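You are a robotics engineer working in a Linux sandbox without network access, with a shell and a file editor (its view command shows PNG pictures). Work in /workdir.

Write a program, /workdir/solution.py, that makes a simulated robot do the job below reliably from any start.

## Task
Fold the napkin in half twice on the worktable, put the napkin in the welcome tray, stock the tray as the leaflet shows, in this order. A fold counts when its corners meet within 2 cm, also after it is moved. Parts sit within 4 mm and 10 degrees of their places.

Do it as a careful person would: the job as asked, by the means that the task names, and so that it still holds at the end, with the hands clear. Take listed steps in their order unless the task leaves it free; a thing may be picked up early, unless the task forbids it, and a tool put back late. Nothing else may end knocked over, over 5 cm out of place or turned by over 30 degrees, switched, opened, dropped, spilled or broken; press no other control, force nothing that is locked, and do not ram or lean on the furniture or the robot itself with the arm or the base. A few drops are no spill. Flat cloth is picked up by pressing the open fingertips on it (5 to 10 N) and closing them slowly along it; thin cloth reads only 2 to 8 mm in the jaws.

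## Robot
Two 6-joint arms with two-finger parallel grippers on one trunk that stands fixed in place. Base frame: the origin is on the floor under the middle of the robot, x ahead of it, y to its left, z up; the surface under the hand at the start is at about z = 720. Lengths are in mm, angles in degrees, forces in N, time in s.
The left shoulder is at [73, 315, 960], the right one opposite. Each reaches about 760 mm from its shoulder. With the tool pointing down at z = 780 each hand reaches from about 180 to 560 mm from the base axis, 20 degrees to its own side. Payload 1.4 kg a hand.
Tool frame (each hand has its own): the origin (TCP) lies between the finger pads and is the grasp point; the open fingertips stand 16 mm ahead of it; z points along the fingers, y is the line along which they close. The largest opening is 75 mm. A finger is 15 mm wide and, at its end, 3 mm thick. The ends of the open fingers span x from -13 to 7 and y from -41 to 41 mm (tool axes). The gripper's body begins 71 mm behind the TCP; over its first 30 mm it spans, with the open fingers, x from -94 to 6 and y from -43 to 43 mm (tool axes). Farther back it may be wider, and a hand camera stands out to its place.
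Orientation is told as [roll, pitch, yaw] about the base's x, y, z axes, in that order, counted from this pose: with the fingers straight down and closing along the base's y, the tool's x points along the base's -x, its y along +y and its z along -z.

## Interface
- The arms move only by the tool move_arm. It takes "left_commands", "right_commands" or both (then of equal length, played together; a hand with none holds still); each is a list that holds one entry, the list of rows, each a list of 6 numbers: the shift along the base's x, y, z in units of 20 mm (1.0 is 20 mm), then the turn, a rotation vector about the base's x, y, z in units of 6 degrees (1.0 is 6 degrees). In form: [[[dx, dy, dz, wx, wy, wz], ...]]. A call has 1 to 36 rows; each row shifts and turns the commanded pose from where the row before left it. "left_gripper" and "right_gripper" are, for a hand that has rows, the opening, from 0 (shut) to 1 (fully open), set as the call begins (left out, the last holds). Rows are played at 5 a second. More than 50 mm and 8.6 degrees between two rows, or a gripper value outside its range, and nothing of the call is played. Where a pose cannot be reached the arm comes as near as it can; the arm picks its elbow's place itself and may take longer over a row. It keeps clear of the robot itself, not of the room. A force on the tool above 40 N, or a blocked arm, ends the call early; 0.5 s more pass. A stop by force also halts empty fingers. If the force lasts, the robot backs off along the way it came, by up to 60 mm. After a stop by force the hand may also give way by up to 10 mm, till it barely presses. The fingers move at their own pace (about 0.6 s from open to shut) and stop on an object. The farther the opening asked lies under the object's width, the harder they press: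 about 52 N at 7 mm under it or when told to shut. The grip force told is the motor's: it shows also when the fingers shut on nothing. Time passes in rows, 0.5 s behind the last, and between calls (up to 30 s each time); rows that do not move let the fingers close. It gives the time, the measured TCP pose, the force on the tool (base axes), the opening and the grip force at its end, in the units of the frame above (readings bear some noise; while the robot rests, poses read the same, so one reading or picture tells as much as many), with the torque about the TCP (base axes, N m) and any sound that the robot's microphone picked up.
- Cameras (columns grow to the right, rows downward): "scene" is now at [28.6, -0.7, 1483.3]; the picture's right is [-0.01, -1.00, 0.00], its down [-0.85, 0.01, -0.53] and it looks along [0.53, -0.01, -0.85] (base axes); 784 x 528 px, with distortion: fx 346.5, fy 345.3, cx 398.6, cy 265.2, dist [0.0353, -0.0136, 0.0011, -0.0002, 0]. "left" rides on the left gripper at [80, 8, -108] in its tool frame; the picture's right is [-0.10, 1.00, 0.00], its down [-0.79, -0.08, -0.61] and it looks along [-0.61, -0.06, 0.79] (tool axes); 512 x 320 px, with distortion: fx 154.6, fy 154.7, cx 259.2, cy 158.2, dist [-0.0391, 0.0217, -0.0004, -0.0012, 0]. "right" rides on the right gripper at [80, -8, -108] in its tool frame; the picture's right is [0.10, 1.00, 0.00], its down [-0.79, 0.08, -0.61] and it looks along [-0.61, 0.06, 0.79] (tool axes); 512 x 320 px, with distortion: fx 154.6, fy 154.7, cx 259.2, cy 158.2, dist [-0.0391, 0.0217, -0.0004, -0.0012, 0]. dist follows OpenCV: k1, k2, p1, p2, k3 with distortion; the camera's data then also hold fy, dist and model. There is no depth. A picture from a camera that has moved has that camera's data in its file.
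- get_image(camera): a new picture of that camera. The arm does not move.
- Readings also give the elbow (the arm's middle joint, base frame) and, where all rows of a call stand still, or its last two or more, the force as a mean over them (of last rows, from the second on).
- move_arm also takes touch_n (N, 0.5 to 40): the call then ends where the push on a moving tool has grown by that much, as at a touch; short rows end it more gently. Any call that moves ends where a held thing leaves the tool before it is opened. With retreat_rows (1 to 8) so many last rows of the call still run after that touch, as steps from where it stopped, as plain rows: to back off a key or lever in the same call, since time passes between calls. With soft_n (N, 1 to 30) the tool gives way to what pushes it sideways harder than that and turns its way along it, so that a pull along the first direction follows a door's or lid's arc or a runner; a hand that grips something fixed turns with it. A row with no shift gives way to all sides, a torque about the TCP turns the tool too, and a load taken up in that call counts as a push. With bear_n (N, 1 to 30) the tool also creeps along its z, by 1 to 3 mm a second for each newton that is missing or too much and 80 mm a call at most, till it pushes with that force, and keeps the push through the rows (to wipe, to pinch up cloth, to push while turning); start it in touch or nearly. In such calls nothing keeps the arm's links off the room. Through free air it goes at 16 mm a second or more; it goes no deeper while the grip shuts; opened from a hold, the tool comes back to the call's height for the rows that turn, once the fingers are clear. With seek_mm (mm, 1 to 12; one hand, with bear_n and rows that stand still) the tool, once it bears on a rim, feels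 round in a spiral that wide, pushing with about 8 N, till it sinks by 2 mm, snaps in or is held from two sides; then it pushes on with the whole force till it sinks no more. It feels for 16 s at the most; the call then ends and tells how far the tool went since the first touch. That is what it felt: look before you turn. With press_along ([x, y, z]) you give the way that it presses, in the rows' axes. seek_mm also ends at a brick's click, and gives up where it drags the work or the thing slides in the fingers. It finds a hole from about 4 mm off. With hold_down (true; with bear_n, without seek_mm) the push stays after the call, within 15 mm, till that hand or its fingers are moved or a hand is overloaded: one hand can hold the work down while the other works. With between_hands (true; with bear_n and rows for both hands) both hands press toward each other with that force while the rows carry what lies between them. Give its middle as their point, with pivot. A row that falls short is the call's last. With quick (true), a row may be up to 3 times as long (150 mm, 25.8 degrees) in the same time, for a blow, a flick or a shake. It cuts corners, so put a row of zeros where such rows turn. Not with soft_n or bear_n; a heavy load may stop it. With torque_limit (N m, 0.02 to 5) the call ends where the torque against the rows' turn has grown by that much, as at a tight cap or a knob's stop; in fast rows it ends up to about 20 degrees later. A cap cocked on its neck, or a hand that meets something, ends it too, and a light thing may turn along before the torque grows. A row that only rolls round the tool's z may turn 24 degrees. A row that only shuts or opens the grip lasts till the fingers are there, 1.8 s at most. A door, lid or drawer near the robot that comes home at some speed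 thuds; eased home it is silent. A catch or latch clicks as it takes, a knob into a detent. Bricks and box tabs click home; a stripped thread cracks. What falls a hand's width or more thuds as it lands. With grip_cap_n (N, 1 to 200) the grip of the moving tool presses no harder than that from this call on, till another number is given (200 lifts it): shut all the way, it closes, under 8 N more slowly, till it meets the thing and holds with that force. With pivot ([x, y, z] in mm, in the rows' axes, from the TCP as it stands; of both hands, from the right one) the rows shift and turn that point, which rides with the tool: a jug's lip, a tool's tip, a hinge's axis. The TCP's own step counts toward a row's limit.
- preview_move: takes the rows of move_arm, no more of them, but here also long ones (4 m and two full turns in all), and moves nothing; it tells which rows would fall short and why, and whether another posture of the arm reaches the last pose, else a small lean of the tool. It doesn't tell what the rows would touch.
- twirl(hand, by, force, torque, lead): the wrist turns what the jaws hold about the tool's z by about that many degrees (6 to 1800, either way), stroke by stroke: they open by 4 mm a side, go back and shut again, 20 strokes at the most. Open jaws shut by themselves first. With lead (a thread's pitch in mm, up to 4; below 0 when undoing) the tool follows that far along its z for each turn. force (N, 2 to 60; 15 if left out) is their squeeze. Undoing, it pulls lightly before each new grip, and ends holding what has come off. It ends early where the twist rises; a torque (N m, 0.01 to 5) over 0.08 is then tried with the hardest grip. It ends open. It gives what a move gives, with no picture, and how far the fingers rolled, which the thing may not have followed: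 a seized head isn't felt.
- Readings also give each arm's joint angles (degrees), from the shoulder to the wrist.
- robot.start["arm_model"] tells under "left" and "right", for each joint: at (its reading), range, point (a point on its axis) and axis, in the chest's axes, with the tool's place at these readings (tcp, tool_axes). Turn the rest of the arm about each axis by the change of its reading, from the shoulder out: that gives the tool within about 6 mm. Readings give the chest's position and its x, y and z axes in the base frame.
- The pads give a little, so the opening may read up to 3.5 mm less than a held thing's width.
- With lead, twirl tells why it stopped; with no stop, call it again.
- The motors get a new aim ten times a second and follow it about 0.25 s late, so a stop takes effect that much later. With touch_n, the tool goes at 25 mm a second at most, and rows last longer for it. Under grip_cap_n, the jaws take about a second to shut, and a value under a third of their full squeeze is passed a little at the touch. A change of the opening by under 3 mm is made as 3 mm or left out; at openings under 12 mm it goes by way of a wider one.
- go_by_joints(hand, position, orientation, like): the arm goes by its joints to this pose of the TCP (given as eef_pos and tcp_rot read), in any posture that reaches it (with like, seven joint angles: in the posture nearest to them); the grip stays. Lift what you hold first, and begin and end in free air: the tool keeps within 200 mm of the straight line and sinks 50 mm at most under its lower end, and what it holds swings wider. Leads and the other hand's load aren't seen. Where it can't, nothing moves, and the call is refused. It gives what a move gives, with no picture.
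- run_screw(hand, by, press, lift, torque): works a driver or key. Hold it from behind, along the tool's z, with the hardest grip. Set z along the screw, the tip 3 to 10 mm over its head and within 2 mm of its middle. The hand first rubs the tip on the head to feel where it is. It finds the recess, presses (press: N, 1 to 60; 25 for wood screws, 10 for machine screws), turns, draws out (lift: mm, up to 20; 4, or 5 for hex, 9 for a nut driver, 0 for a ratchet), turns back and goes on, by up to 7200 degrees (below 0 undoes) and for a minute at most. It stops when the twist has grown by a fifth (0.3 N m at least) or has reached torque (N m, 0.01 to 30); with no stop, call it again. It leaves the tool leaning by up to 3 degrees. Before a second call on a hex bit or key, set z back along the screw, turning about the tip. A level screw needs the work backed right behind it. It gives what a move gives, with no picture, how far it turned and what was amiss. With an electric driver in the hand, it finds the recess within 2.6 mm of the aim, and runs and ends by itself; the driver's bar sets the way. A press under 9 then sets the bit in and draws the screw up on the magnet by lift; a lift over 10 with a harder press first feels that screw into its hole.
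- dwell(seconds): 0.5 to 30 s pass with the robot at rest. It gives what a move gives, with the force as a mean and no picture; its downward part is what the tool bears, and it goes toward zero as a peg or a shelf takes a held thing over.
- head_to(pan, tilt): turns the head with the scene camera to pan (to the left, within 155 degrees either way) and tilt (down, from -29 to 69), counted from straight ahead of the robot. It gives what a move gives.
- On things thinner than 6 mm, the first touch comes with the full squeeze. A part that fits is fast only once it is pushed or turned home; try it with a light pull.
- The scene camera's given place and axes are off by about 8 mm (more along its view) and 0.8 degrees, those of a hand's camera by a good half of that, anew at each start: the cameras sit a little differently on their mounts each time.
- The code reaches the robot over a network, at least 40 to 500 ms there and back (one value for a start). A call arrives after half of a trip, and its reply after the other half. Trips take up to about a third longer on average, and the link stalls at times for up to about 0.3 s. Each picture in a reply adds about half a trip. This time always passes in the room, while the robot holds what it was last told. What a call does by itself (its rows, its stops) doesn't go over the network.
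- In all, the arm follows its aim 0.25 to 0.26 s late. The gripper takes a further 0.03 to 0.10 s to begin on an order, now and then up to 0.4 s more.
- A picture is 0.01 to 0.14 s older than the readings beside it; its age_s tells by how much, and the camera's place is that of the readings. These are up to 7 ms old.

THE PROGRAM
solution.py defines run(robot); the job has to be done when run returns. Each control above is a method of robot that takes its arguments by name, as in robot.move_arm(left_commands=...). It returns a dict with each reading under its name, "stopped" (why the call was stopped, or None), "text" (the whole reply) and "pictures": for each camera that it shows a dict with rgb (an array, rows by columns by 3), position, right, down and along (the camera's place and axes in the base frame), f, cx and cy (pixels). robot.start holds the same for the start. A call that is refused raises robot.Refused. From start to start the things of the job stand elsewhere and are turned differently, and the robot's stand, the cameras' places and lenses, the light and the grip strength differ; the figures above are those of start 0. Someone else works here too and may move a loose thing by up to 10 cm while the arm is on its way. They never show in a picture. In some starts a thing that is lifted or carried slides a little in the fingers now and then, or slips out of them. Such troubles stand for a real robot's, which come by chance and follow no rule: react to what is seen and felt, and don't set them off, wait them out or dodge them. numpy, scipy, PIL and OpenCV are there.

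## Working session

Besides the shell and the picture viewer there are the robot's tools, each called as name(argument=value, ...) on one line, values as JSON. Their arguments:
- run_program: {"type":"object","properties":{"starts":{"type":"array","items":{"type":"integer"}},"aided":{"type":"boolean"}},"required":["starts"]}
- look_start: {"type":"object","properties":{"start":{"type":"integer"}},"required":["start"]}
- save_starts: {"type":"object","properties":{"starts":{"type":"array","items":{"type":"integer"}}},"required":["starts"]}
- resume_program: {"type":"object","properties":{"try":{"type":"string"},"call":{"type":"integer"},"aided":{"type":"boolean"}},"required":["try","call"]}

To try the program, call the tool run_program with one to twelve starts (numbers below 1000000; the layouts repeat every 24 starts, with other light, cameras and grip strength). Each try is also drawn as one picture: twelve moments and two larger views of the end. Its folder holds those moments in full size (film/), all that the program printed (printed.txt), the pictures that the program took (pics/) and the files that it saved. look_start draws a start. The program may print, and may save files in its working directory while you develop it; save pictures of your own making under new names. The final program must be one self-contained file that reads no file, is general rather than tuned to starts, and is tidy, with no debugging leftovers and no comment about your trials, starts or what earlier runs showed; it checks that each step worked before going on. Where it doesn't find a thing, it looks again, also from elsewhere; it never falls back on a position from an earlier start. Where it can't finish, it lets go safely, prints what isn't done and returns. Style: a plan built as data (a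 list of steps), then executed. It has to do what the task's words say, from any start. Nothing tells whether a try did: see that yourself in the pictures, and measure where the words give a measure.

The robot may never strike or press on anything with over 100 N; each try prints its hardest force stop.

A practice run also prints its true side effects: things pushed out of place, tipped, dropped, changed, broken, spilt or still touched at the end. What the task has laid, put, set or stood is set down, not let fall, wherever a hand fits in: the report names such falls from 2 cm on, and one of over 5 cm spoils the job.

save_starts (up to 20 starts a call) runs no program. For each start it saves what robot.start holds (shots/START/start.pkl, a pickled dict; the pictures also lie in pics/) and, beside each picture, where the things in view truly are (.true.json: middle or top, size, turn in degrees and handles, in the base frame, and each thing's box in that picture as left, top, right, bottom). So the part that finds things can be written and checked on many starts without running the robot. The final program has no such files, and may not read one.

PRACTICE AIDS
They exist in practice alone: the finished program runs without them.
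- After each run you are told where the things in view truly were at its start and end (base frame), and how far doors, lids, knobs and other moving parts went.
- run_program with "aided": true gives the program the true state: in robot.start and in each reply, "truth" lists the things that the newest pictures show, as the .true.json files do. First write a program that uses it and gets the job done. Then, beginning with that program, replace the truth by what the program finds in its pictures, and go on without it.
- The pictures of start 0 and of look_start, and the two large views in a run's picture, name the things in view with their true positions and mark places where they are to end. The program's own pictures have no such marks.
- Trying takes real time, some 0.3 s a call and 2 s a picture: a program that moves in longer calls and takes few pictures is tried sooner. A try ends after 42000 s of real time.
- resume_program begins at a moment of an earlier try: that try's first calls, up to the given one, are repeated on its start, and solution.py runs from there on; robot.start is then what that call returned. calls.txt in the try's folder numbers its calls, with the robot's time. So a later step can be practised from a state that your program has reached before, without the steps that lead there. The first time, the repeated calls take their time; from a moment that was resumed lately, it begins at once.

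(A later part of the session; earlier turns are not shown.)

View /workdir/dev/a.png

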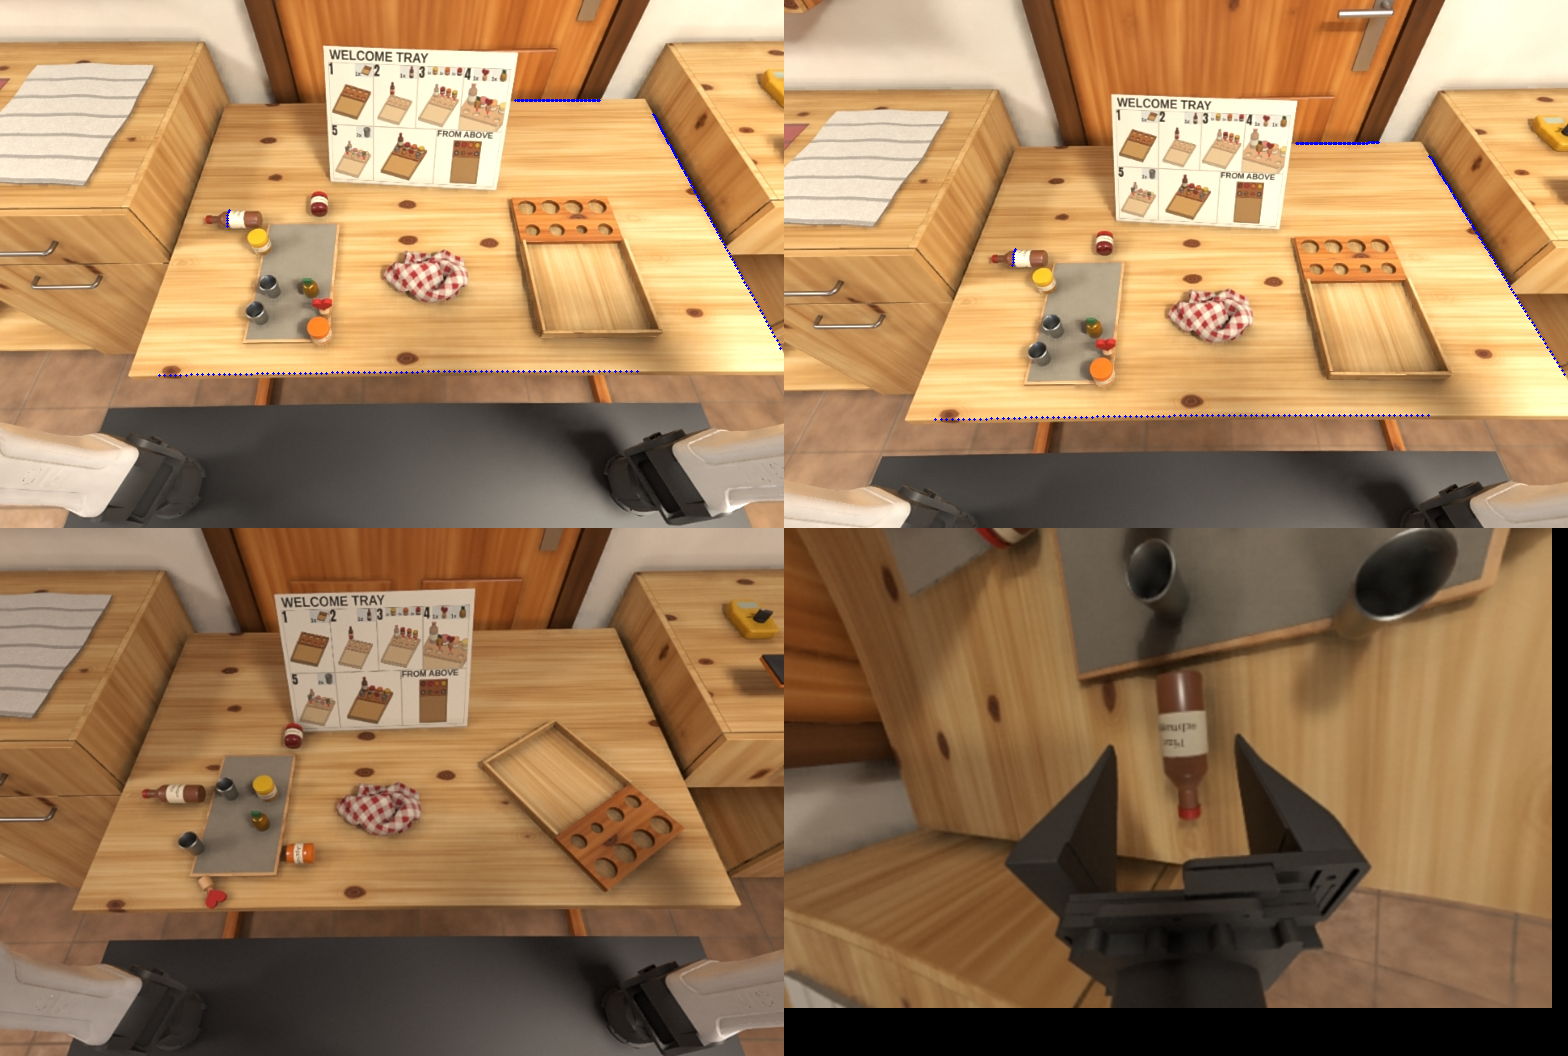

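```bash
cd /workdir/dev; wc -l src/*.py; cat src/p_parts.py
```

```text
   231 src/a_geometry.py
   160 src/b_table.py
   363 src/c_arms.py
    48 src/d_room.py
   289 src/e_models.py
   293 src/f_things.py
   164 src/g_cloth.py
   200 src/k_hands.py
   479 src/m_napkin.py
   434 src/p_parts.py
  2661 total
# ---------------------------------------------------------------- handling the parts

# Points of the pads that may meet a part, the best first.
PADS = np.array([[-1.0, 0, 0], [1, 0, 8], [4, 0, 11]])
LEANS = [*range(-65, 66, 5), *range(-150, -79, 10), *range(80, 151, 10)]
ANY_SPIN = range(0, 360, 10)
POCKET_DEPTH = RACK_Z - BED_Z


@dataclass(eq=False)
class Hold:
    """How a part sits in the fingers: the pose of its foot in the tool's frame, and the point of the pads that meets it."""
    kind: Kind
    foot: tuple
    pad: np.ndarray
    width: float
    cost: float

    def tool_at(self, pose, spin=0):
        R = pose[1] @ turn(math.radians(spin) * Z) @ self.foot[1].T
        return pose[0] - R @ self.foot[0], R

    def part_at(self, pose):
        return Part(self.kind, (pose[0] + pose[1] @ self.foot[0], pose[1] @ self.foot[1]))

    def tilt_cost(self, pose):
        return min((np.degrees(np.arccos(clamp(-self.tool_at(pose, spin)[1][2, 2]))) / 40) ** 2 for spin in range(0, 360, 90))

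    def spheres(self, pose):
        """Spheres round the part for a pose of the tool."""
        radius, (p, R) = max(self.kind.widest, self.width / 2, 16), self.part_at(pose).pose
        heights = np.linspace(radius / 2, self.kind.height - radius / 2, int(self.kind.height / radius) + 1)
        return p + heights[:, None] * R[:, 2], np.full(len(heights), 1.12 * radius)

    def closed_at(self, meant, pose):
        """The hold that comes of shutting the fingers at `pose` instead of the pose that was meant."""
        S = turn(turn_of(pose[1].T @ meant[1]) * Y)
        return replace(self, foot=(S @ self.foot[0] + (meant[0] - pose[0]) @ pose[1] * [1, 0, 1], S @ self.foot[1]))

    def is_like(self, other):
        return self.kind is other.kind and self.width == other.width and angle_between(self.foot[1], other.foot[1]) < 25

    def seen(self, pose, view, hidden_by):
        """The hold as a picture shows it, for the part may have slid between the pads."""
        middle, part, fits = pose[0] + pose[1] @ self.pad, self.part_at(pose), []
        lever = (middle - part.pose[0]) @ part.pose[1]
        edges = self.kind.edges(part.seen_from(view)) - [lever, 0 * Z]
        for slid in (0, -7, 7, -14, 14):
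            (p, R), fit = fit_edges(view, edges, (middle + slid * part.pose[1][:, 2], part.pose[1]), np.array([2.5, 1.5, 2.5, 3, 3, 3]),
                                    pose[1], (5, 4, 3, 2, 1.5, 1.5), hidden_by)
            fits.append((fit - abs(slid) / 70, (pose[1].T @ (p - R @ lever - pose[0]), pose[1].T @ R)))
            if fits[0][0] > 0.62:
                break
        fit, foot = max(fits, key=lambda f: f[0])
        HOOK('inhand', self, foot, fit, view, pose, hidden_by)
        return replace(self, foot=foot) if fit > 0.35 else self


@functools.cache
def holds(kind):
    return [Hold(kind, (pad - height * R[2], R.T), pad, width, 0.5 * min(i, 1) + 0.5 * k)
            for (i, (height, width, yaw)), (k, pad) in itertools.product(enumerate(kind.grips), enumerate(PADS))
            for R in ([tool(0, 0, -90), tool(0, 0, 90)] if yaw is None else [tool(yaw, lean) for lean in LEANS])]


def above(pose, by):
    """A tool's pose drawn back upward, along the pads."""
    return shifted(pose, by * unit(Z - pose[1][2, 1] * pose[1][:, 1]))


def spins_of(kind):
    """The turns about its axis that leave a part as it is."""
    return (0, 180) if kind.slab else ANY_SPIN


@dataclass
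class Reach:
    """A hand at a part, with the opening that it has room for."""
    pose: tuple
    opening: float
    cost: float


@dataclass
class Goal:
    """A pose for a part, the turns about its axis that will do as well, and its pocket if it is in one."""
    pose: tuple
    spins: range
    cost: float = 0.0
    pocket: int = None


@dataclass
class Move:
    arm: Arm
    hold: Hold
    pick: Reach
    goal: Goal
    cost: float


class PartWork(Worker):
    """Taking parts, standing them up, handing them over by way of the table and setting them into their pockets."""

    failed_holds = ()

    def reach(self, arm, hold, pose, spins, solids, spares=(24, 14, 8), margin=6.0):
        """The best way for a hand to come down with a hold at a part's pose, or None. `margin` is kept from joint ends and things."""
        choices, best = [], None
        for spin in spins:
            p, R = hold.tool_at(pose, spin)
            if abs(R[2, 1]) < 0.52 and R[2, 2] < -0.4 and arm.chain.solve((p, R), -6) is not None:
                q = arm.joints((p, R), margin)
                if q is not None:
                    tilt = np.degrees(np.arccos(clamp(-R[2, 2])))
                    sight = np.linspace(p + 25 * Z + R @ arm.camera.p, pose[0] + 45 * Z, 7), np.zeros(7)
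                    blind = max(26 - clearance(sight, solids), 0) / 14
                    choices.append(((tilt / 40) ** 2 + (R[2, 1] / 0.25) ** 2 + (q[5] / 1.7) ** 4 + (q[4] / 2 - 0.785) ** 2 + blind ** 2, q, (p, R)))
        for cost, q, at in sorted(choices, key=lambda choice: choice[0]):
            if best and cost > best.cost:
                break
            for k, spare in enumerate(spares) if arm.joints(above(at, 50), margin / 2) is not None else ():
                room = self.room_above(arm, q, at, hold.width + spare, solids)
                total = cost + 0.5 * k + (max(16 - room, 0) / 7) ** 2
                if room > margin - 1 and (not best or total < best.cost):
                    best = Reach(at, hold.width + spare, total)
                if room > 16:
                    break
        return best

    @staticmethod
    def room_above(arm, q, pose, opening, solids):
        """How much room a hand has on its way down to a pose. The fingers need less than the rest."""
        (middles, radii), n = arm.shape(q, opening), 2 * len(FINGER)
        over_table = middles[:, 2] - radii - TABLE_Z
        room = min(over_table[n:].min() - 3, 4 + 3 * over_table[:n].min())
        radii = np.r_[radii[:n] - 3, radii[n:]]
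        way = np.vstack([middles + above(pose, by)[0] - pose[0] for by in (0, 20, 50)])
        return room if room < 0 else min(room, clearance((way, np.tile(radii, 3)), solids))

    def reach_goal(self, arm, hold, goal, solids, margin=6.0):
        return self.reach(arm, hold, goal.pose, goal.spins, solids, (16, 8), margin)

    def hold_cost(self, hold):
        return hold.cost + 1.5 * sum(map(hold.is_like, self.failed_holds))

    def plan(self, arms, part, goals, useful=lambda pose: True):
        """A cheap move that takes a part to one of the goals, where its pose is `useful`; None if there is none."""
        solids, moves = self.solids(part), []
        for arm in arms if goals else ():
            wanted = len(moves) + 3
            for hold in sorted(holds(part.kind), key=lambda hold: self.hold_cost(hold) + hold.tilt_cost(part.pose) + hold.tilt_cost(goals[0].pose)):
                pick = hold.tilt_cost(goals[0].pose) < 3 and self.reach(arm, hold, part.pose, spins_of(part.kind), solids)
                for goal in goals if pick else ():
                    put = self.reach_goal(arm, hold, goal, solids)
                    if put and useful(hold.part_at(put.pose).pose):
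                        fixed = replace(goal, pose=hold.part_at(put.pose).pose, spins=spins_of(part.kind) if goal.spins is ANY_SPIN else goal.spins)
                        moves.append(Move(arm, hold, pick, fixed, self.hold_cost(hold) + pick.cost + put.cost + goal.cost))
                        break
                if len(moves) >= wanted:
                    break
        return min(moves, key=lambda move: move.cost, default=None)

    def spots(self, wish, part=None, count=10, apart=45):
        """Free spots of the table with their costs, roomy ones near a wished point first."""
        points = self.table.points[25:190:8, 40:-40:8].reshape(-1, 3) + 15 * Z
        room = np.min([solid.distance(points - 10 * Z) for solid in self.things(part) + [self.tray.hull]], axis=0)
        if self.cloth:
            outline = self.cloth.outline[:, :2].astype(np.float32)
            room = np.minimum(room, [-cv2.pointPolygonTest(outline, tuple(p[:2]), True) for p in points])
        costs = np.linalg.norm(points[:, :2] - wish[:2], axis=1) / 150 + (np.maximum(90 - room, 0) / 35) ** 2 + 1e3 * (room < 38)
        found = []
        for i in np.argsort(costs):
            if len(found) < count and costs[i] < 1e3 and all(norm(flat(points[i] - other)) > apart for _, other in found):
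                found.append((costs[i], at_height(points[i], TABLE_Z)))
        return found

    @property
    def middle(self):
        """The place on the table that both hands reach best."""
        return np.array([self.table.low[0] + 105, 0, TABLE_Z])

    def standing_goals(self, wish, part=None, **options):
        return [Goal((spot, np.eye(3)), ANY_SPIN, cost) for cost, spot in self.spots(wish, part, **options)]

    def lying_goals(self, kind, wish, part=None):
        return [Goal((p[0], R), spins_of(kind), cost) for cost, spot in self.spots(wish, part, 3, 70) for yaw in range(0, 360, 30)
                for p, R in [resting(kind, True, self.floor)(spot[None], yaw)]]

    def next_move(self, part, pocket):
        """The move that brings a part nearest to its pocket."""
        kind, solids = part.kind, self.solids(part)
        seat = Goal(Tray.seat(self.tray.rack, pocket), spins_of(kind), pocket=pocket)
        fitting = (hold for hold in sorted(holds(kind), key=lambda hold: hold.cost + 2 * hold.tilt_cost(seat.pose))
                   if self.reach_goal(self.right, hold, seat, solids))
        onward = list(itertools.islice(fitting, 12))
        if not onward:
            raise Trouble(f'the pocket for the {kind.name} is out of reach')

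        def goes_on(pose):
            return any(self.reach(self.right, hold, pose, spins_of(kind), solids) for hold in onward)

        def stands_up(pose):
            return self.plan(self.arms, replace(part, pose=pose), standing[:3])

        def moves():
            direct = None if part.lying else self.plan([self.right], part, [seat])
            if direct and (direct.pick.cost < 1.2 or norm(flat(part.middle - self.middle)) < 110):
                yield direct
            yield self.plan(self.arms, part, standing, goes_on) or direct
            yield self.plan(self.arms, part, self.standing_goals(self.middle + 150 * Y, part, count=16, apart=80) * part.lying)
            yield self.plan(self.arms, part, self.lying_goals(kind, self.middle + [40, 60, 0], part) * part.lying, stands_up)

        standing = self.standing_goals(self.middle, part)
        return next(filter(None, moves()), None)

    def way_aside(self, part, wish):
        """A move that takes a part to a free spot near a point."""
        return (self.plan(self.arms, part, self.standing_goals(wish, part))
                or self.plan(self.arms, part, self.lying_goals(part.kind, wish, part) * part.lying))

    def sight(self, arm, part):
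        """Looks at a loose part from above and corrects what is known of it."""
        view, hand = self.look(arm), arm.own_pixels()
        others = np.any([hand & False] + [other.pixels(view) for other in self.parts if other is not part
                                          and norm(other.middle - part.middle) < 120], axis=0)
        votes = Votes(view, self.table, 45, hand | others & ~part.pixels(view), grow(silhouette(view, self.board.solids()), 2))
        seen = close_sighting(votes, part, self.floor, hand)
        HOOK('sight', part, seen, view)
        if seen.score * seen.fit < 200:
            raise Trouble(f'the {part.kind.name} is not where it was seen')
        part.pose = seen.pose
        if seen.pose[1][2, 2] > 0.993:
            part.pose = seen.middle - seen.kind.height / 2 * Z, turn(np.radians(bearing(seen.pose[1][:, 0])) * Z)

    def pick(self, part, move, planner):
        """Takes a part for a move, or for a new one from the planner if it lies differently. Returns the arm and the goal."""
        for _ in range(4):
            arm, hovered = move.arm, move.pick.pose
            self.travel({arm: self.raised(arm, above(hovered, 50), 15), **self.parking(self.other(arm))}, dict.fromkeys(self.arms, FULL_OPENING))
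            self.sight(arm, part)
            near = [spin for spin in spins_of(part.kind) if angle_between(move.hold.tool_at(part.pose, spin)[1], hovered[1]) < 25]
            pick = self.reach(arm, move.hold, part.pose, near, self.solids(part), margin=4)
            if pick and norm(pick.pose[0] - hovered[0]) < 30:
                break
            move = first([planner()], f'no hand can take the {part.kind.name}')
        else:
            raise Trouble(f'the {part.kind.name} is seen differently each time')
        self.body.move({arm: [above(pick.pose, 45)]}, pace=14, grips={arm: pick.opening})
        self.body.move({arm: [above(pick.pose, 1)]}, pace=10)
        self.body.settle({arm: pick.pose}, within=1.5, rounds=2, upright=1.0, degrees=2.5)
        HOOK('atpick', arm, pick, move)
        self.failed_holds += (move.hold,)
        if norm(arm.pose[0] - pick.pose[0]) > 9:
            raise Trouble(f'the hand does not get to the {part.kind.name}')
        hold = move.hold.closed_at(pick.pose, arm.pose)
        self.body.grip({arm: 0}, rows=8, grip_cap_n=part.kind.squeeze)
        arm.hold = hold
        self.check_hold(arm)
        self.loose.remove(part)
        return arm, move.goal

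    @staticmethod
    def check_hold(arm):
        hold = arm.hold
        if not (max(hold.width - 5.5, 1.5) < arm.opening < hold.width + 4 and arm.squeeze > 2):
            arm.hold = None
            raise Trouble(f'the {hold.kind.name} is not in the fingers')

    def low_way(self, arm, goal):
        """A joint track that takes a held part to a pose, no higher than it must go to clear the things."""
        hold, solids = arm.hold, self.solids()

        def spheres(q):
            return tuple(map(np.concatenate, zip(arm.shape(q, hold.width), hold.spheres(arm.to_true(arm.chain.pose(q))))))

        def at_level(q, level, least=-1e3):
            for _ in range(2):
                middles, radii = spheres(q)
                p, R = arm.to_true(arm.chain.pose(q))
                try:
                    q = arm.joints(self.leaned(arm, nib_of((p, R)) + max(level - (middles[:, 2] - radii).min(), least) * Z, R, 3.0), 1)
                except Trouble:
                    break
            return q

        end = first([arm.joints(goal, 1)], f'the {arm.name} hand cannot reach {goal[0].round()}')
        for level in TABLE_Z + np.array([8, 25, 42, 60, 80, 110, 150, 200]):
            a, b = at_level(arm.q, level, 0), at_level(end, level, 0)
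            over = [a] + [at_level(q, level) for q in np.linspace(a, b, int(np.abs(b - a).max() / 0.12) + 3)[1:-1]] + [b]
            if all(clearance(spheres(q), solids) > 7 for q in over):
                break
        HOOK('level', level - TABLE_Z)
        rise, fall = (self.joints_between(arm, *ends) for ends in ((arm.q, a), (b, end)))
        return arm.along_joints(*rise, *over, *fall, end)

    @staticmethod
    def joints_between(arm, a, b):
        between = (arm.chain.solve(blend(arm.chain.pose(a), arm.chain.pose(b), t), 1) for t in (0.25, 0.5, 0.75))
        return [q for q in between if q is not None]

    def see_hold(self, arm, view):
        nearer = [part.pixels(view) for part in self.parts if norm(part.middle - view.p) < norm(arm.pose[0] - view.p)]
        arm.hold = arm.hold.seen(arm.pose, view, np.any(nearer + [arm.own_pixels()], axis=0))

    def bring_over(self, arm, goal, height):
        """Carries the held part to above a goal, and looks how it sits in the fingers there. Returns the picture and the part's pose to be."""
        for _ in range(3):
            put = first([self.reach_goal(arm, arm.hold, goal, self.solids(), 1.0)], f'the {arm.hold.kind.name} cannot be set down as it is held')
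            pose = arm.hold.part_at(put.pose).pose
            self.body.follow({arm: self.low_way(arm, shifted(put.pose, height * Z))}, pace=24, rest=2)
            self.check_hold(arm)
            view = self.look(arm)
            self.see_hold(arm, view)
            again = self.reach(arm, arm.hold, pose, [0], self.solids(), (16, 8), 1.0)
            if again and angle_between(again.pose[1], put.pose[1]) < 10:
                return view, pose, again.opening
        raise Trouble(f'the {arm.hold.kind.name} keeps turning in the fingers')

    def release(self, arm, opening):
        arm.hold = None
        self.body.grip({arm: opening}, rows=4)
        self.body.move({arm: [self.raised(arm, arm.pose, 25), self.raised(arm, arm.pose, 65)]}, pace=12)

    def set_down(self, arm, goal):
        _, pose, opening = self.bring_over(arm, goal, 22)
        self.body.move({arm: [shifted(arm.hold.tool_at(pose), 4 * Z)]}, pace=6)
        self.body.bear_down(arm, 2.0, 6)
        HOOK('set', arm, pose)
        part = arm.hold.part_at(arm.pose)
        self.loose.append(replace(part, pose=(at_height(part.pose[0], pose[0][2]), pose[1])))
        self.release(arm, opening)

    def aim(self, arm, rack, pocket, spin, view, shifts=(0,)):
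        """The rack's pose in a picture, and the tool's pose that seats the held part."""
        held = arm.hold.part_at(arm.pose).pixels(view)
        behind = np.any([arm.own_pixels(), held] + [Part(kind, Tray.seat(rack, k)).pixels(view) for k, kind in self.seated.items()], axis=0)
        rack, fit = self.tray.rack_seen(view, rack, grow(behind, 1), shifts)
        HOOK('rack', rack, fit, view, behind)
        if fit < 0.4:
            raise Trouble('the tray is not where it was seen')
        return rack, arm.hold.tool_at(Tray.seat(rack, pocket), spin)

    def glance(self, arm):
        """A hand's picture as seen from where the hand is believed to be."""
        return arm.view_from(arm.pose, self.body.picture(arm.name))

    def insert(self, arm, goal):
        """Sets the held part into its pocket, guided by pictures that show both."""
        view, pose, opening = self.bring_over(arm, goal, POCKET_DEPTH + 20)
        kind, pocket, spin = arm.hold.kind, goal.pocket, bearing(pose[1][:, 0]) - self.tray.yaw
        rack, at = self.aim(arm, self.tray.rack, pocket, spin, view, (0, -10, 10))
        for attempt in range(4):
            over = shifted(at, (POCKET_DEPTH + 3) * Z)
            self.body.move({arm: [over]}, pace=6)
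            for _ in range(3):
                self.body.settle({arm: over}, within=0.6, rounds=3, upright=0.3, degrees=2.0)
                view = self.glance(arm)
                self.see_hold(arm, view)
                rack, at = self.aim(arm, rack, pocket, spin, view)
                over = shifted(at, (POCKET_DEPTH + 3) * Z)
                off = arm.hold.part_at(arm.pose).pose[0] - Tray.seat(rack, pocket)[0]
                HOOK('off', off, arm)
                if norm(flat(off)) < 0.8:
                    break
            self.body.move({arm: [at]}, pace=4, rest=2, push={arm: -3.0 * Z}, pressing=True)
            HOOK('down', arm, at)
            if arm.pose[0][2] > at[0][2] + 4.5 and attempt:
                reply = self.body.bear_down(arm, 8.0, 2, seek_mm=4)
                HOOK('seek', arm, at, reply)
            self.check_hold(arm)
            if arm.pose[0][2] < at[0][2] + 4.5:
                break
        else:
            raise Trouble(f'the {kind.name} does not go into its pocket')
        self.release(arm, opening)
        HOOK('seated', arm, kind, rack, pocket)
        self.wanted.remove(kind)
        self.seated[pocket] = kind

    def rid_of(self, arm):
        """Empties a hand after a mishap."""
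        try:
            if arm.hold:
                self.check_hold(arm)
                self.body.move({arm: [self.raised(arm, arm.pose, 15)]}, pace=8)
                goals = self.standing_goals(self.middle) + self.lying_goals(arm.hold.kind, self.middle)
                self.set_down(arm, first((goal for goal in goals if self.reach_goal(arm, arm.hold, goal, self.solids())), 'no place'))
        except Trouble:
            if arm.hold:
                lowest = (arm.hold.spheres(arm.pose)[0][:, 2].min() - arm.hold.kind.widest / 2 - TABLE_Z)
                self.body.play({arm: arm.along_line(shifted(arm.pose, -lowest * Z))}, pace=6, touch_n=8)
        if nib_of(arm.pose)[2] < TRAVEL_Z - 40:
            self.release(arm, min(arm.opening + 16, FULL_OPENING))

    def make(self, part, planner):
        """Makes the move that a planner gives for a part. Tells whether there was one."""
        move = planner()
        if not move:
            return False
        try:
            arm, goal = self.pick(part, move, planner)
            (self.set_down if goal.pocket is None else self.insert)(arm, goal)
            self.failed_holds = ()
        except Trouble:
            for arm in self.arms:
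                self.rid_of(arm)
            raise
        return True

    def make_room(self, place, but=None):
        """Takes the part that is nearest to a place, of those that can be taken, out of the way."""
        wish = np.array([self.table.low[0] + 130, 400, TABLE_Z])
        for part in sorted(self.loose, key=lambda part: norm(part.middle - place))[:4]:
            if part is not but and self.make(part, functools.partial(self.way_aside, part, wish)):
                return
        raise Trouble('nothing can be taken out of the way')

    def stock(self, kind, pocket):
        """Brings a part of a kind into its pocket."""
        complaint = Trouble(f'the {kind.name} does not get into its pocket')
        for _ in range(10):
            try:
                self.observe()
                part = min((part for part in self.loose if part.kind is kind), key=lambda part: norm(part.middle - self.middle), default=None)
                first([part], f'the {kind.name} is not seen')
                if not self.make(part, functools.partial(self.next_move, part, pocket)):
                    self.make_room(part.middle, part)
            except Trouble as trouble:
                complaint = trouble
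                HOOK('trouble', trouble)
            if pocket in self.seated:
                return
        raise complaint
```

```bash
cd /workdir/dev; cat src/a_geometry.py src/b_table.py
```

```text
"""Folds the napkin twice, lays it in the welcome tray and stocks the tray as the leaflet shows.

Lengths are in mm. A pose is a pair (position, rotation matrix). The head camera, levelled on the
table's edges, gives a map of the table top. Hand pictures are matched to that map, which tells
where the soft arms truly are; all work is done in the frame of that map.
"""
import cmath
import contextlib
import copy
import functools
import itertools
import math
from dataclasses import dataclass, field, replace

import cv2
import numpy as np
from scipy import ndimage
from scipy.optimize import least_squares, minimize
from scipy.spatial.transform import Rotation

# ---------------------------------------------------------------- geometry

X, Y, Z = np.eye(3)
DOWN = np.diag([-1.0, 1.0, -1.0])
JOINTS = [0, 1, 3, 4, 5, 6]


class Trouble(Exception):
    """A step did not work out."""


def first(candidates, complaint):
    """The first candidate that is not None."""
    for candidate in candidates:
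        if candidate is not None:
            return candidate
    raise Trouble(complaint)


def norm(v):
    return math.sqrt(np.vdot(v, v))


def clamp(value, low=-1.0, high=1.0):
    return min(max(value, low), high)


def unit(v):
    v = np.asarray(v, float)
    return v / max(norm(v), 1e-9)


def flat(v):
    return np.array([v[0], v[1], 0.0])


def at_height(p, z):
    return np.array([p[0], p[1], z], float)


def heading(degrees):
    return np.array([np.cos(np.radians(degrees)), np.sin(np.radians(degrees)), 0.0])


def bearing(v):
    return float(np.degrees(np.arctan2(v[1], v[0])))


def wrap(degrees, period=360.0):
    return (degrees + period / 2) % period - period / 2


def turn(vector):
    return cv2.Rodrigues(np.asarray(vector, float))[0]


def turn_of(R):
    return Rotation.from_matrix(R).as_rotvec()


def angle_between(R, S):
    return float(np.degrees(np.arccos(np.clip((np.trace(R.T @ S) - 1) / 2, -1, 1))))


def tool(yaw, lean=0.0, roll=0.0):
    """Fingers down, the camera behind them as seen along `yaw`, the tips leaning ahead by `lean`."""
    return turn(math.radians(yaw) * Z) @ turn(-math.radians(lean) * Y) @ turn(math.radians(roll) * X) @ DOWN


def blend(a, b, t):
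    return a[0] + t * (b[0] - a[0]), turn(t * turn_of(b[1] @ a[1].T)) @ a[1]


def shifted(pose, by):
    return pose[0] + by, pose[1]


class Chain:
    """An arm's kinematics: a swing, three joints in an upright plane, a bend and a roll."""

    def __init__(self, model, chest):
        P = np.array(model['point'], float)[JOINTS] + chest
        A = np.array([unit(a) for a in np.array(model['axis'], float)[JOINTS]])
        p = np.array(model['tcp'], float) + chest
        R = Rotation.from_matrix(np.array(model['tool_axes']).T).as_matrix()
        for i, a in enumerate(np.radians(model['at'])[JOINTS]):
            back = turn(-a * A[i])
            P[i + 1:] = P[i] + (P[i + 1:] - P[i]) @ back.T
            A[i + 1:] = A[i + 1:] @ back.T
            p, R = P[i] + back @ (p - P[i]), back @ R
        P[1:, 1] = P[0, 1]
        P[5, 2] = P[4, 2]
        self.P, self.A, self.p, self.R = P, np.round(A), p, R
        self.links = [complex(b[2] - a[2], b[0] - a[0]) for a, b in ((P[1], P[2]), (P[2], P[3]), (P[3], P[5]))]
        self.low, self.high = np.radians(np.array(model['range'])[JOINTS]).T
        self.base = flat(P[0])

    def frames(self, q):
        """The tool's pose, and a point and the axis of each joint."""
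        R, t = np.eye(3), np.zeros(3)
        P, A = np.zeros((6, 3)), np.zeros((6, 3))
        for i in range(6):
            P[i], A[i] = R @ self.P[i] + t, R @ self.A[i]
            R = R @ turn(q[i] * self.A[i])
            t = P[i] - R @ self.P[i]
        return R @ self.p + t, R @ self.R, P, A

    def pose(self, q):
        return self.frames(q)[:2]

    def nearest(self, pose, q, margin=4.0):
        """Joint angles near `q` that reach a pose's place as well as they can, and its orientation next."""
        def gaps(q):
            p, R = self.pose(q)
            return np.r_[p - pose[0], 60 * turn_of(R @ pose[1].T)]

        low, high = self.low + np.radians(margin) * np.array([1, 1, 3, 1, 1, 1]), self.high - np.radians(margin)
        return least_squares(gaps, np.clip(q, low + 1e-3, high - 1e-3), bounds=(low, high), xtol=1e-3).x

    def solve(self, pose, margin=2.0):
        """Joint angles for a pose, `margin` degrees inside their ranges (the elbow thrice that); None if there are none."""
        R = pose[1] @ self.R.T
        wrist = pose[0] + R @ (self.P[5] - self.p)
        swing = math.atan2(wrist[1] - self.base[1], wrist[0] - self.base[0])
        M = turn(-swing * Z) @ R
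        s = self.A[4][0]
        pitch, bend, roll = math.atan2(s * M[0, 1], s * M[2, 1]), math.acos(clamp(M[1, 1])), math.atan2(s * M[1, 0], -s * M[1, 2])
        upper, fore, hand = self.links
        aim = complex(wrist[2] - self.P[1][2], math.hypot(*(wrist - self.base)[:2]) + self.base[0] - self.P[1][0])
        aim -= hand * cmath.exp(1j * pitch)
        cosine = (abs(aim) ** 2 - abs(upper) ** 2 - abs(fore) ** 2) / (2 * abs(upper * fore))
        elbow = math.acos(clamp(cosine)) - cmath.phase(fore / upper)
        shoulder = cmath.phase(aim / (upper + fore * cmath.exp(1j * elbow)))
        q = np.array([swing * self.A[0][2], shoulder, elbow, math.remainder(pitch - shoulder - elbow, math.tau), bend, roll])
        room = math.radians(margin)
        inside = (q >= self.low + room).all() and (q <= self.high - room).all() and elbow >= self.low[2] + 3 * room
        return q if inside and abs(cosine) < 1 else None


class View:
    """A picture with its camera."""

    def __init__(self, picture):
        self.rgb = picture['rgb']
        self.p = np.array(picture['position'], float)
        axes = np.array([picture['right'], picture['down'], picture['along']], float)
        self.R = Rotation.from_matrix(axes.T).as_matrix()
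        self.K = np.array([[picture['f'], 0, picture['cx']], [0, picture['fy'], picture['cy']], [0, 0, 1.0]])
        self.dist = np.array(picture['dist'], float)

    def placed(self, p, R):
        view = copy.copy(self)
        view.p, view.R = p, R
        return view

    def moved(self, shift, spin=np.zeros(3)):
        return self.placed(self.p + shift, turn(spin) @ self.R)

    def project(self, points):
        c = (np.asarray(points, float) - self.p) @ self.R
        z = np.maximum(c[..., 2], 1e-3)
        x, y = np.clip(c[..., 0] / z, -3, 3), np.clip(c[..., 1] / z, -3, 3)
        k1, k2, p1, p2 = self.dist[:4]
        r2 = np.minimum(x * x + y * y, 4.0)
        g = 1 + k1 * r2 + k2 * r2 * r2
        u = x * g + 2 * p1 * x * y + p2 * (r2 + 2 * x * x)
        v = y * g + p1 * (r2 + 2 * y * y) + 2 * p2 * x * y
        return np.stack([u * self.K[0, 0] + self.K[0, 2], v * self.K[1, 1] + self.K[1, 2]], -1)

    def rays(self, uv):
        uv = np.asarray(uv, float)
        n = cv2.undistortPointsIter(uv.reshape(-1, 1, 2), self.K, self.dist, None, None, (3, 20, 1e-6)).reshape(-1, 2)
        return (np.c_[n, np.ones(len(n))] @ self.R.T).reshape(uv.shape[:-1] + (3,))

    def on_plane(self, uv, z):
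        d = self.rays(uv)
        return self.p + d * ((z - self.p[2]) / d[..., 2:])

    def shows(self, uv, pad=2):
        h, w = self.rgb.shape[:2]
        return (uv[..., 0] > pad) & (uv[..., 0] < w - 1 - pad) & (uv[..., 1] > pad) & (uv[..., 1] < h - 1 - pad)


def sample(image, uv):
    grid = uv.astype(np.float32) if uv.ndim == 3 else uv.astype(np.float32).reshape(1, -1, 2)
    out = cv2.remap(image, grid[..., 0], grid[..., 1], cv2.INTER_LINEAR, borderMode=cv2.BORDER_REPLICATE)
    return out.reshape(uv.shape[:-1] + image.shape[2:])


def blur(image, sigma):
    return cv2.GaussianBlur(np.asarray(image, np.float32), (0, 0), sigma)


def local_mean(image, mask, sigma):
    return blur(image * mask, sigma) / (blur(mask, sigma) + 1e-6)


def logs(rgb):
    return np.log(rgb.astype(np.float32) + 8)


def disc(radius):
    return cv2.getStructuringElement(cv2.MORPH_ELLIPSE, (2 * radius + 1, 2 * radius + 1))


def grow(mask, radius):
    return cv2.dilate(mask.astype(np.uint8), disc(radius)) > 0


def shrink(mask, radius):
    return cv2.erode(mask.astype(np.uint8), disc(radius)) > 0
# ---------------------------------------------------------------- the table as a map

TABLE_Z = 720.0
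TABLE_SIZE = np.array([800.0, 1230.0])
TABLE_THICK = 25.0
# Where the near, right, left and far edge show, counted from the table's middle.
TABLE_EDGES = (-403.0, -624.5, 620.0, 409.5)
CELL = 2.0


def find_edge(view, middle, out, half, search):
    """Pixels on the straight edge near `middle` at which wood ends towards `out`."""
    along = np.cross(out, Z)
    s, t = np.arange(-search, search + 1.0), np.linspace(-half, half, 90)
    columns = np.arange(len(t))
    uv = view.project(middle + s[:, None, None] * out + t[None, :, None] * along)
    light = blur(logs(view.rgb)[..., :2].mean(-1), 0.6)
    drop = -np.gradient(blur(sample(light, uv), 0.8), axis=0) * view.shows(uv)
    yellow = blur(sample(view.rgb[..., 1].astype(np.float32) - view.rgb[..., 2], uv), 2)
    merit = np.clip(drop, 0, 0.06) * np.clip(np.roll(yellow, 12, axis=0) / 45, 0, 1) ** 2
    lines = np.concatenate([np.clip(np.arange(len(s))[:, None] + np.round(slope * t).astype(int), 0, len(s) - 1)
                            for slope in np.linspace(-0.06, 0.06, 49)])
    rows = np.clip(lines[merit[lines, columns].sum(1).argmax()] + np.arange(-4, 5)[:, None], 0, len(s) - 1)
    w = np.maximum(drop[rows, columns], 0) ** 3
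    good = w.max(0) > 0.012 ** 3
    if good.sum() < 5:
        raise Trouble('an edge of the table is not seen')
    at = (w * s[rows]).sum(0)[good] / w.sum(0)[good]
    return view.project(middle + at[:, None] * out + t[good, None] * along)


def level_on_table(view):
    """The head's view, corrected so that the table has its true shape, and the table's middle."""
    deep, wide = TABLE_SIZE
    under = TABLE_Z - TABLE_THICK
    near = find_edge(view, np.array([280, 0, under]), -X, 480, 120)
    x = np.median(view.on_plane(near, under)[:, 0])
    right = find_edge(view, np.array([x + deep / 2, -wide / 2 - 20, TABLE_Z]), -Y, deep / 2 - 20, 220)
    y = np.median(view.on_plane(right, TABLE_Z)[:, 1])
    left = find_edge(view, np.array([x + deep / 2, y + wide, TABLE_Z]), Y, deep / 2 - 20, 50)
    far = find_edge(view, np.array([x + deep, y + 220, TABLE_Z]), X, 180, 50)
    edges = list(zip((near, right, left, far), (under, TABLE_Z, TABLE_Z, TABLE_Z), (0, 1, 1, 0), TABLE_EDGES, (1.0, 1.0, 1.0, 3.0)))

    def gaps(a):
        v = view.moved(a[:3], np.radians(a[3:6]))
        spin = turn(np.radians(a[8]) * Z)
        return [(((v.on_plane(uv, z) - flat(a[6:8])) @ spin)[:, k] - at) / spread for uv, z, k, at, spread in edges]

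    a = np.r_[np.zeros(6), x + deep / 2, y + wide / 2, 0]
    for loss in ('soft_l1', 'cauchy'):
        a = least_squares(lambda a: np.concatenate(gaps(a) + [a[:3] / 8, a[3:6] / 0.7, a[8:] / 0.3]),
                          a, loss=loss, f_scale=1.5).x
    if min((np.abs(g) < 1.5).sum() for g in gaps(a)[:3]) < 45 or abs(a[2]) > 45 or norm(a[3:6]) > 3.5:
        raise Trouble("the table's edges do not fit together")
    return view.moved(a[:3], np.radians(a[3:6])), a[6:8]


def bare_wood(rgb, seen):
    """Where a picture from above shows wood, knots included."""
    L = logs(rgb)
    red, yellow, light = blur(L[..., 0] - L[..., 1], 0.8), blur(L[..., 1] - L[..., 2], 0.8), L[..., 1]
    warm = seen & (yellow > 0.2) & (red > -0.05) & (light > 4.0)
    if warm.sum() < 50:
        return warm
    red0, yellow0 = np.median(red[warm]), np.median(yellow[warm])
    wood = seen & (np.abs(red - red0) < 0.16) & (np.abs(yellow - yellow0) < 0.2) & (light > 3.8)
    _, labels, stats, _ = cv2.connectedComponentsWithStats((~wood).astype(np.uint8))
    for i in np.flatnonzero(stats[:, 4] < 330):
        left, top, w, h = stats[i, :4]
        box = np.s_[top:top + h, left:left + w]
        spot = labels[box] == i
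        r = red[box][spot]
        if i and r.mean() > red0 and r.max() < red0 + 0.6 and yellow[box][spot].min() > 0.1 and seen[box][spot].all():
            wood[box] |= spot
    return shrink(wood, 2)


def grain(light, mask, fine, coarse):
    """The wood's pattern, free of shadows and exposure."""
    m = mask.astype(np.float32)

    def mean(a, sigma):
        return blur(a * m, sigma) / (blur(m, sigma) + 1e-4)

    band = (mean(light, fine) - mean(light, coarse)) * m
    return band / np.sqrt(mean(band * band, 3 * coarse) + 0.012 ** 2)


def brightness(rgb):
    return logs(rgb)[..., 1:].mean(-1)


class TableMap:
    """The table top from straight above."""

    def __init__(self, middle):
        self.low, self.high = middle - TABLE_SIZE / 2, middle + TABLE_SIZE / 2
        x, y = np.meshgrid(*[np.arange(a, b - 1e-6, CELL) for a, b in zip(self.low, self.high)], indexing='ij')
        self.points = np.stack([x, y, np.full(x.shape, TABLE_Z)], -1)
        self.light = np.zeros(x.shape, np.float32)
        self.known = np.zeros(x.shape, bool)

    def add(self, view, covered):
        """Takes in the bare wood of a head picture where the map has none yet."""
        uv = view.project(self.points)
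        rgb = sample(view.rgb.astype(np.float32), uv)
        bare = bare_wood(rgb, view.shows(uv)) & ~covered
        bare[:3] = bare[-3:] = bare[:, :3] = bare[:, -3:] = False
        light, both = brightness(rgb), bare & self.known
        light += blur((self.light - light) * both, 12) / (blur(both, 12) + 1e-4)
        self.light = np.where(self.known, self.light, light)
        self.known |= bare

    def locate(self, view, covered, search):
        """A hand's view moved to where it fits the map, how well it fits and the spread of its pose."""
        reach = min(2.3 * (view.p[2] - TABLE_Z), 420)
        (i, j), n = ((view.p[:2] - self.low) / CELL).astype(int), int(reach / CELL)
        box = np.s_[max(i - n, 0):max(i + n, 0), max(j - n, 0):max(j + n, 0)]
        P, light = self.points[box], self.light[box]
        if min(light.shape) < 20:
            return view, 0.0, None
        usable = self.known[box] & ~covered[box] & (np.linalg.norm(P[..., :2] - view.p[:2], axis=-1) < reach)
        rgb = view.rgb.astype(np.float32)
        coloured = shrink(np.ptp(cv2.blur(rgb, (3, 3)), axis=-1) > 22, 2).astype(np.float32)

        def from_above(v, image, k=1):
            uv = v.project(P[::k, ::k])
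            return sample(image, uv), v.shows(uv) & ((P[::k, ::k] - v.p) @ v.R[:, 2] > 20) & (sample(coloured, uv) > 0.9)

        if search:
            pad, soft, tries = 8, blur(brightness(rgb), 0.8), []
            target = np.pad(grain(cv2.blur(light, (2, 2))[::2, ::2], usable[::2, ::2], 0.8, 4), pad)
            back = -134 * view.R[:, 2]
            for spin in np.radians(list(itertools.product(np.arange(-6, 7, 2), repeat=3))):
                v = view.moved(turn(spin) @ back - back, spin)
                pattern = np.clip(grain(*from_above(v, soft, 2), 0.8, 4), -2, 2)
                _, top, _, at = cv2.minMaxLoc(cv2.matchTemplate(target, pattern, cv2.TM_CCORR))
                tries.append((top, v.moved((flat(at[::-1]) - flat([pad, pad])) * 2 * CELL)))
            view = max(tries, key=lambda t: t[0])[1]
        for fine, coarse, rounds in ((2.5, 10, 5), (1.2, 5, 8)):
            image, seen = from_above(view, rgb)
            wood = bare_wood(image, seen) & usable
            use = shrink(wood, 1)
            if use.sum() < 400:
                return view, 0.0, None
            a = grain(light, wood, fine, coarse)
            for _ in range(rounds):
                b = grain(brightness(from_above(view, rgb)[0]), wood, fine, coarse)
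                gx, gy = (g[use] for g in np.gradient((a + b) / 2, CELL))
                d = (P - view.p)[use]
                n = np.c_[gx, gy, -(gx * d[:, 0] + gy * d[:, 1]) / d[:, 2]]
                J, e = np.c_[n, np.cross(d, n)], (b - a)[use]
                w = 1 / (1 + (blur((b - a) ** 2, 4)[use] / 0.4) ** 2) / (1 + e * e)
                H = (J * w[:, None]).T @ J + np.diag([0.3, 0.3, 0.3, 3e3, 3e3, 3e3])
                step = np.linalg.solve(H, J.T @ (w * e))
                view = view.moved(step[:3], step[3:])
                if norm(step[:3]) < 0.1:
                    break
        fit = (a * b)[use].mean() / np.sqrt((a * a)[use].mean() * (b * b)[use].mean())
        return view, float(fit), 20 * np.linalg.inv(H)
```

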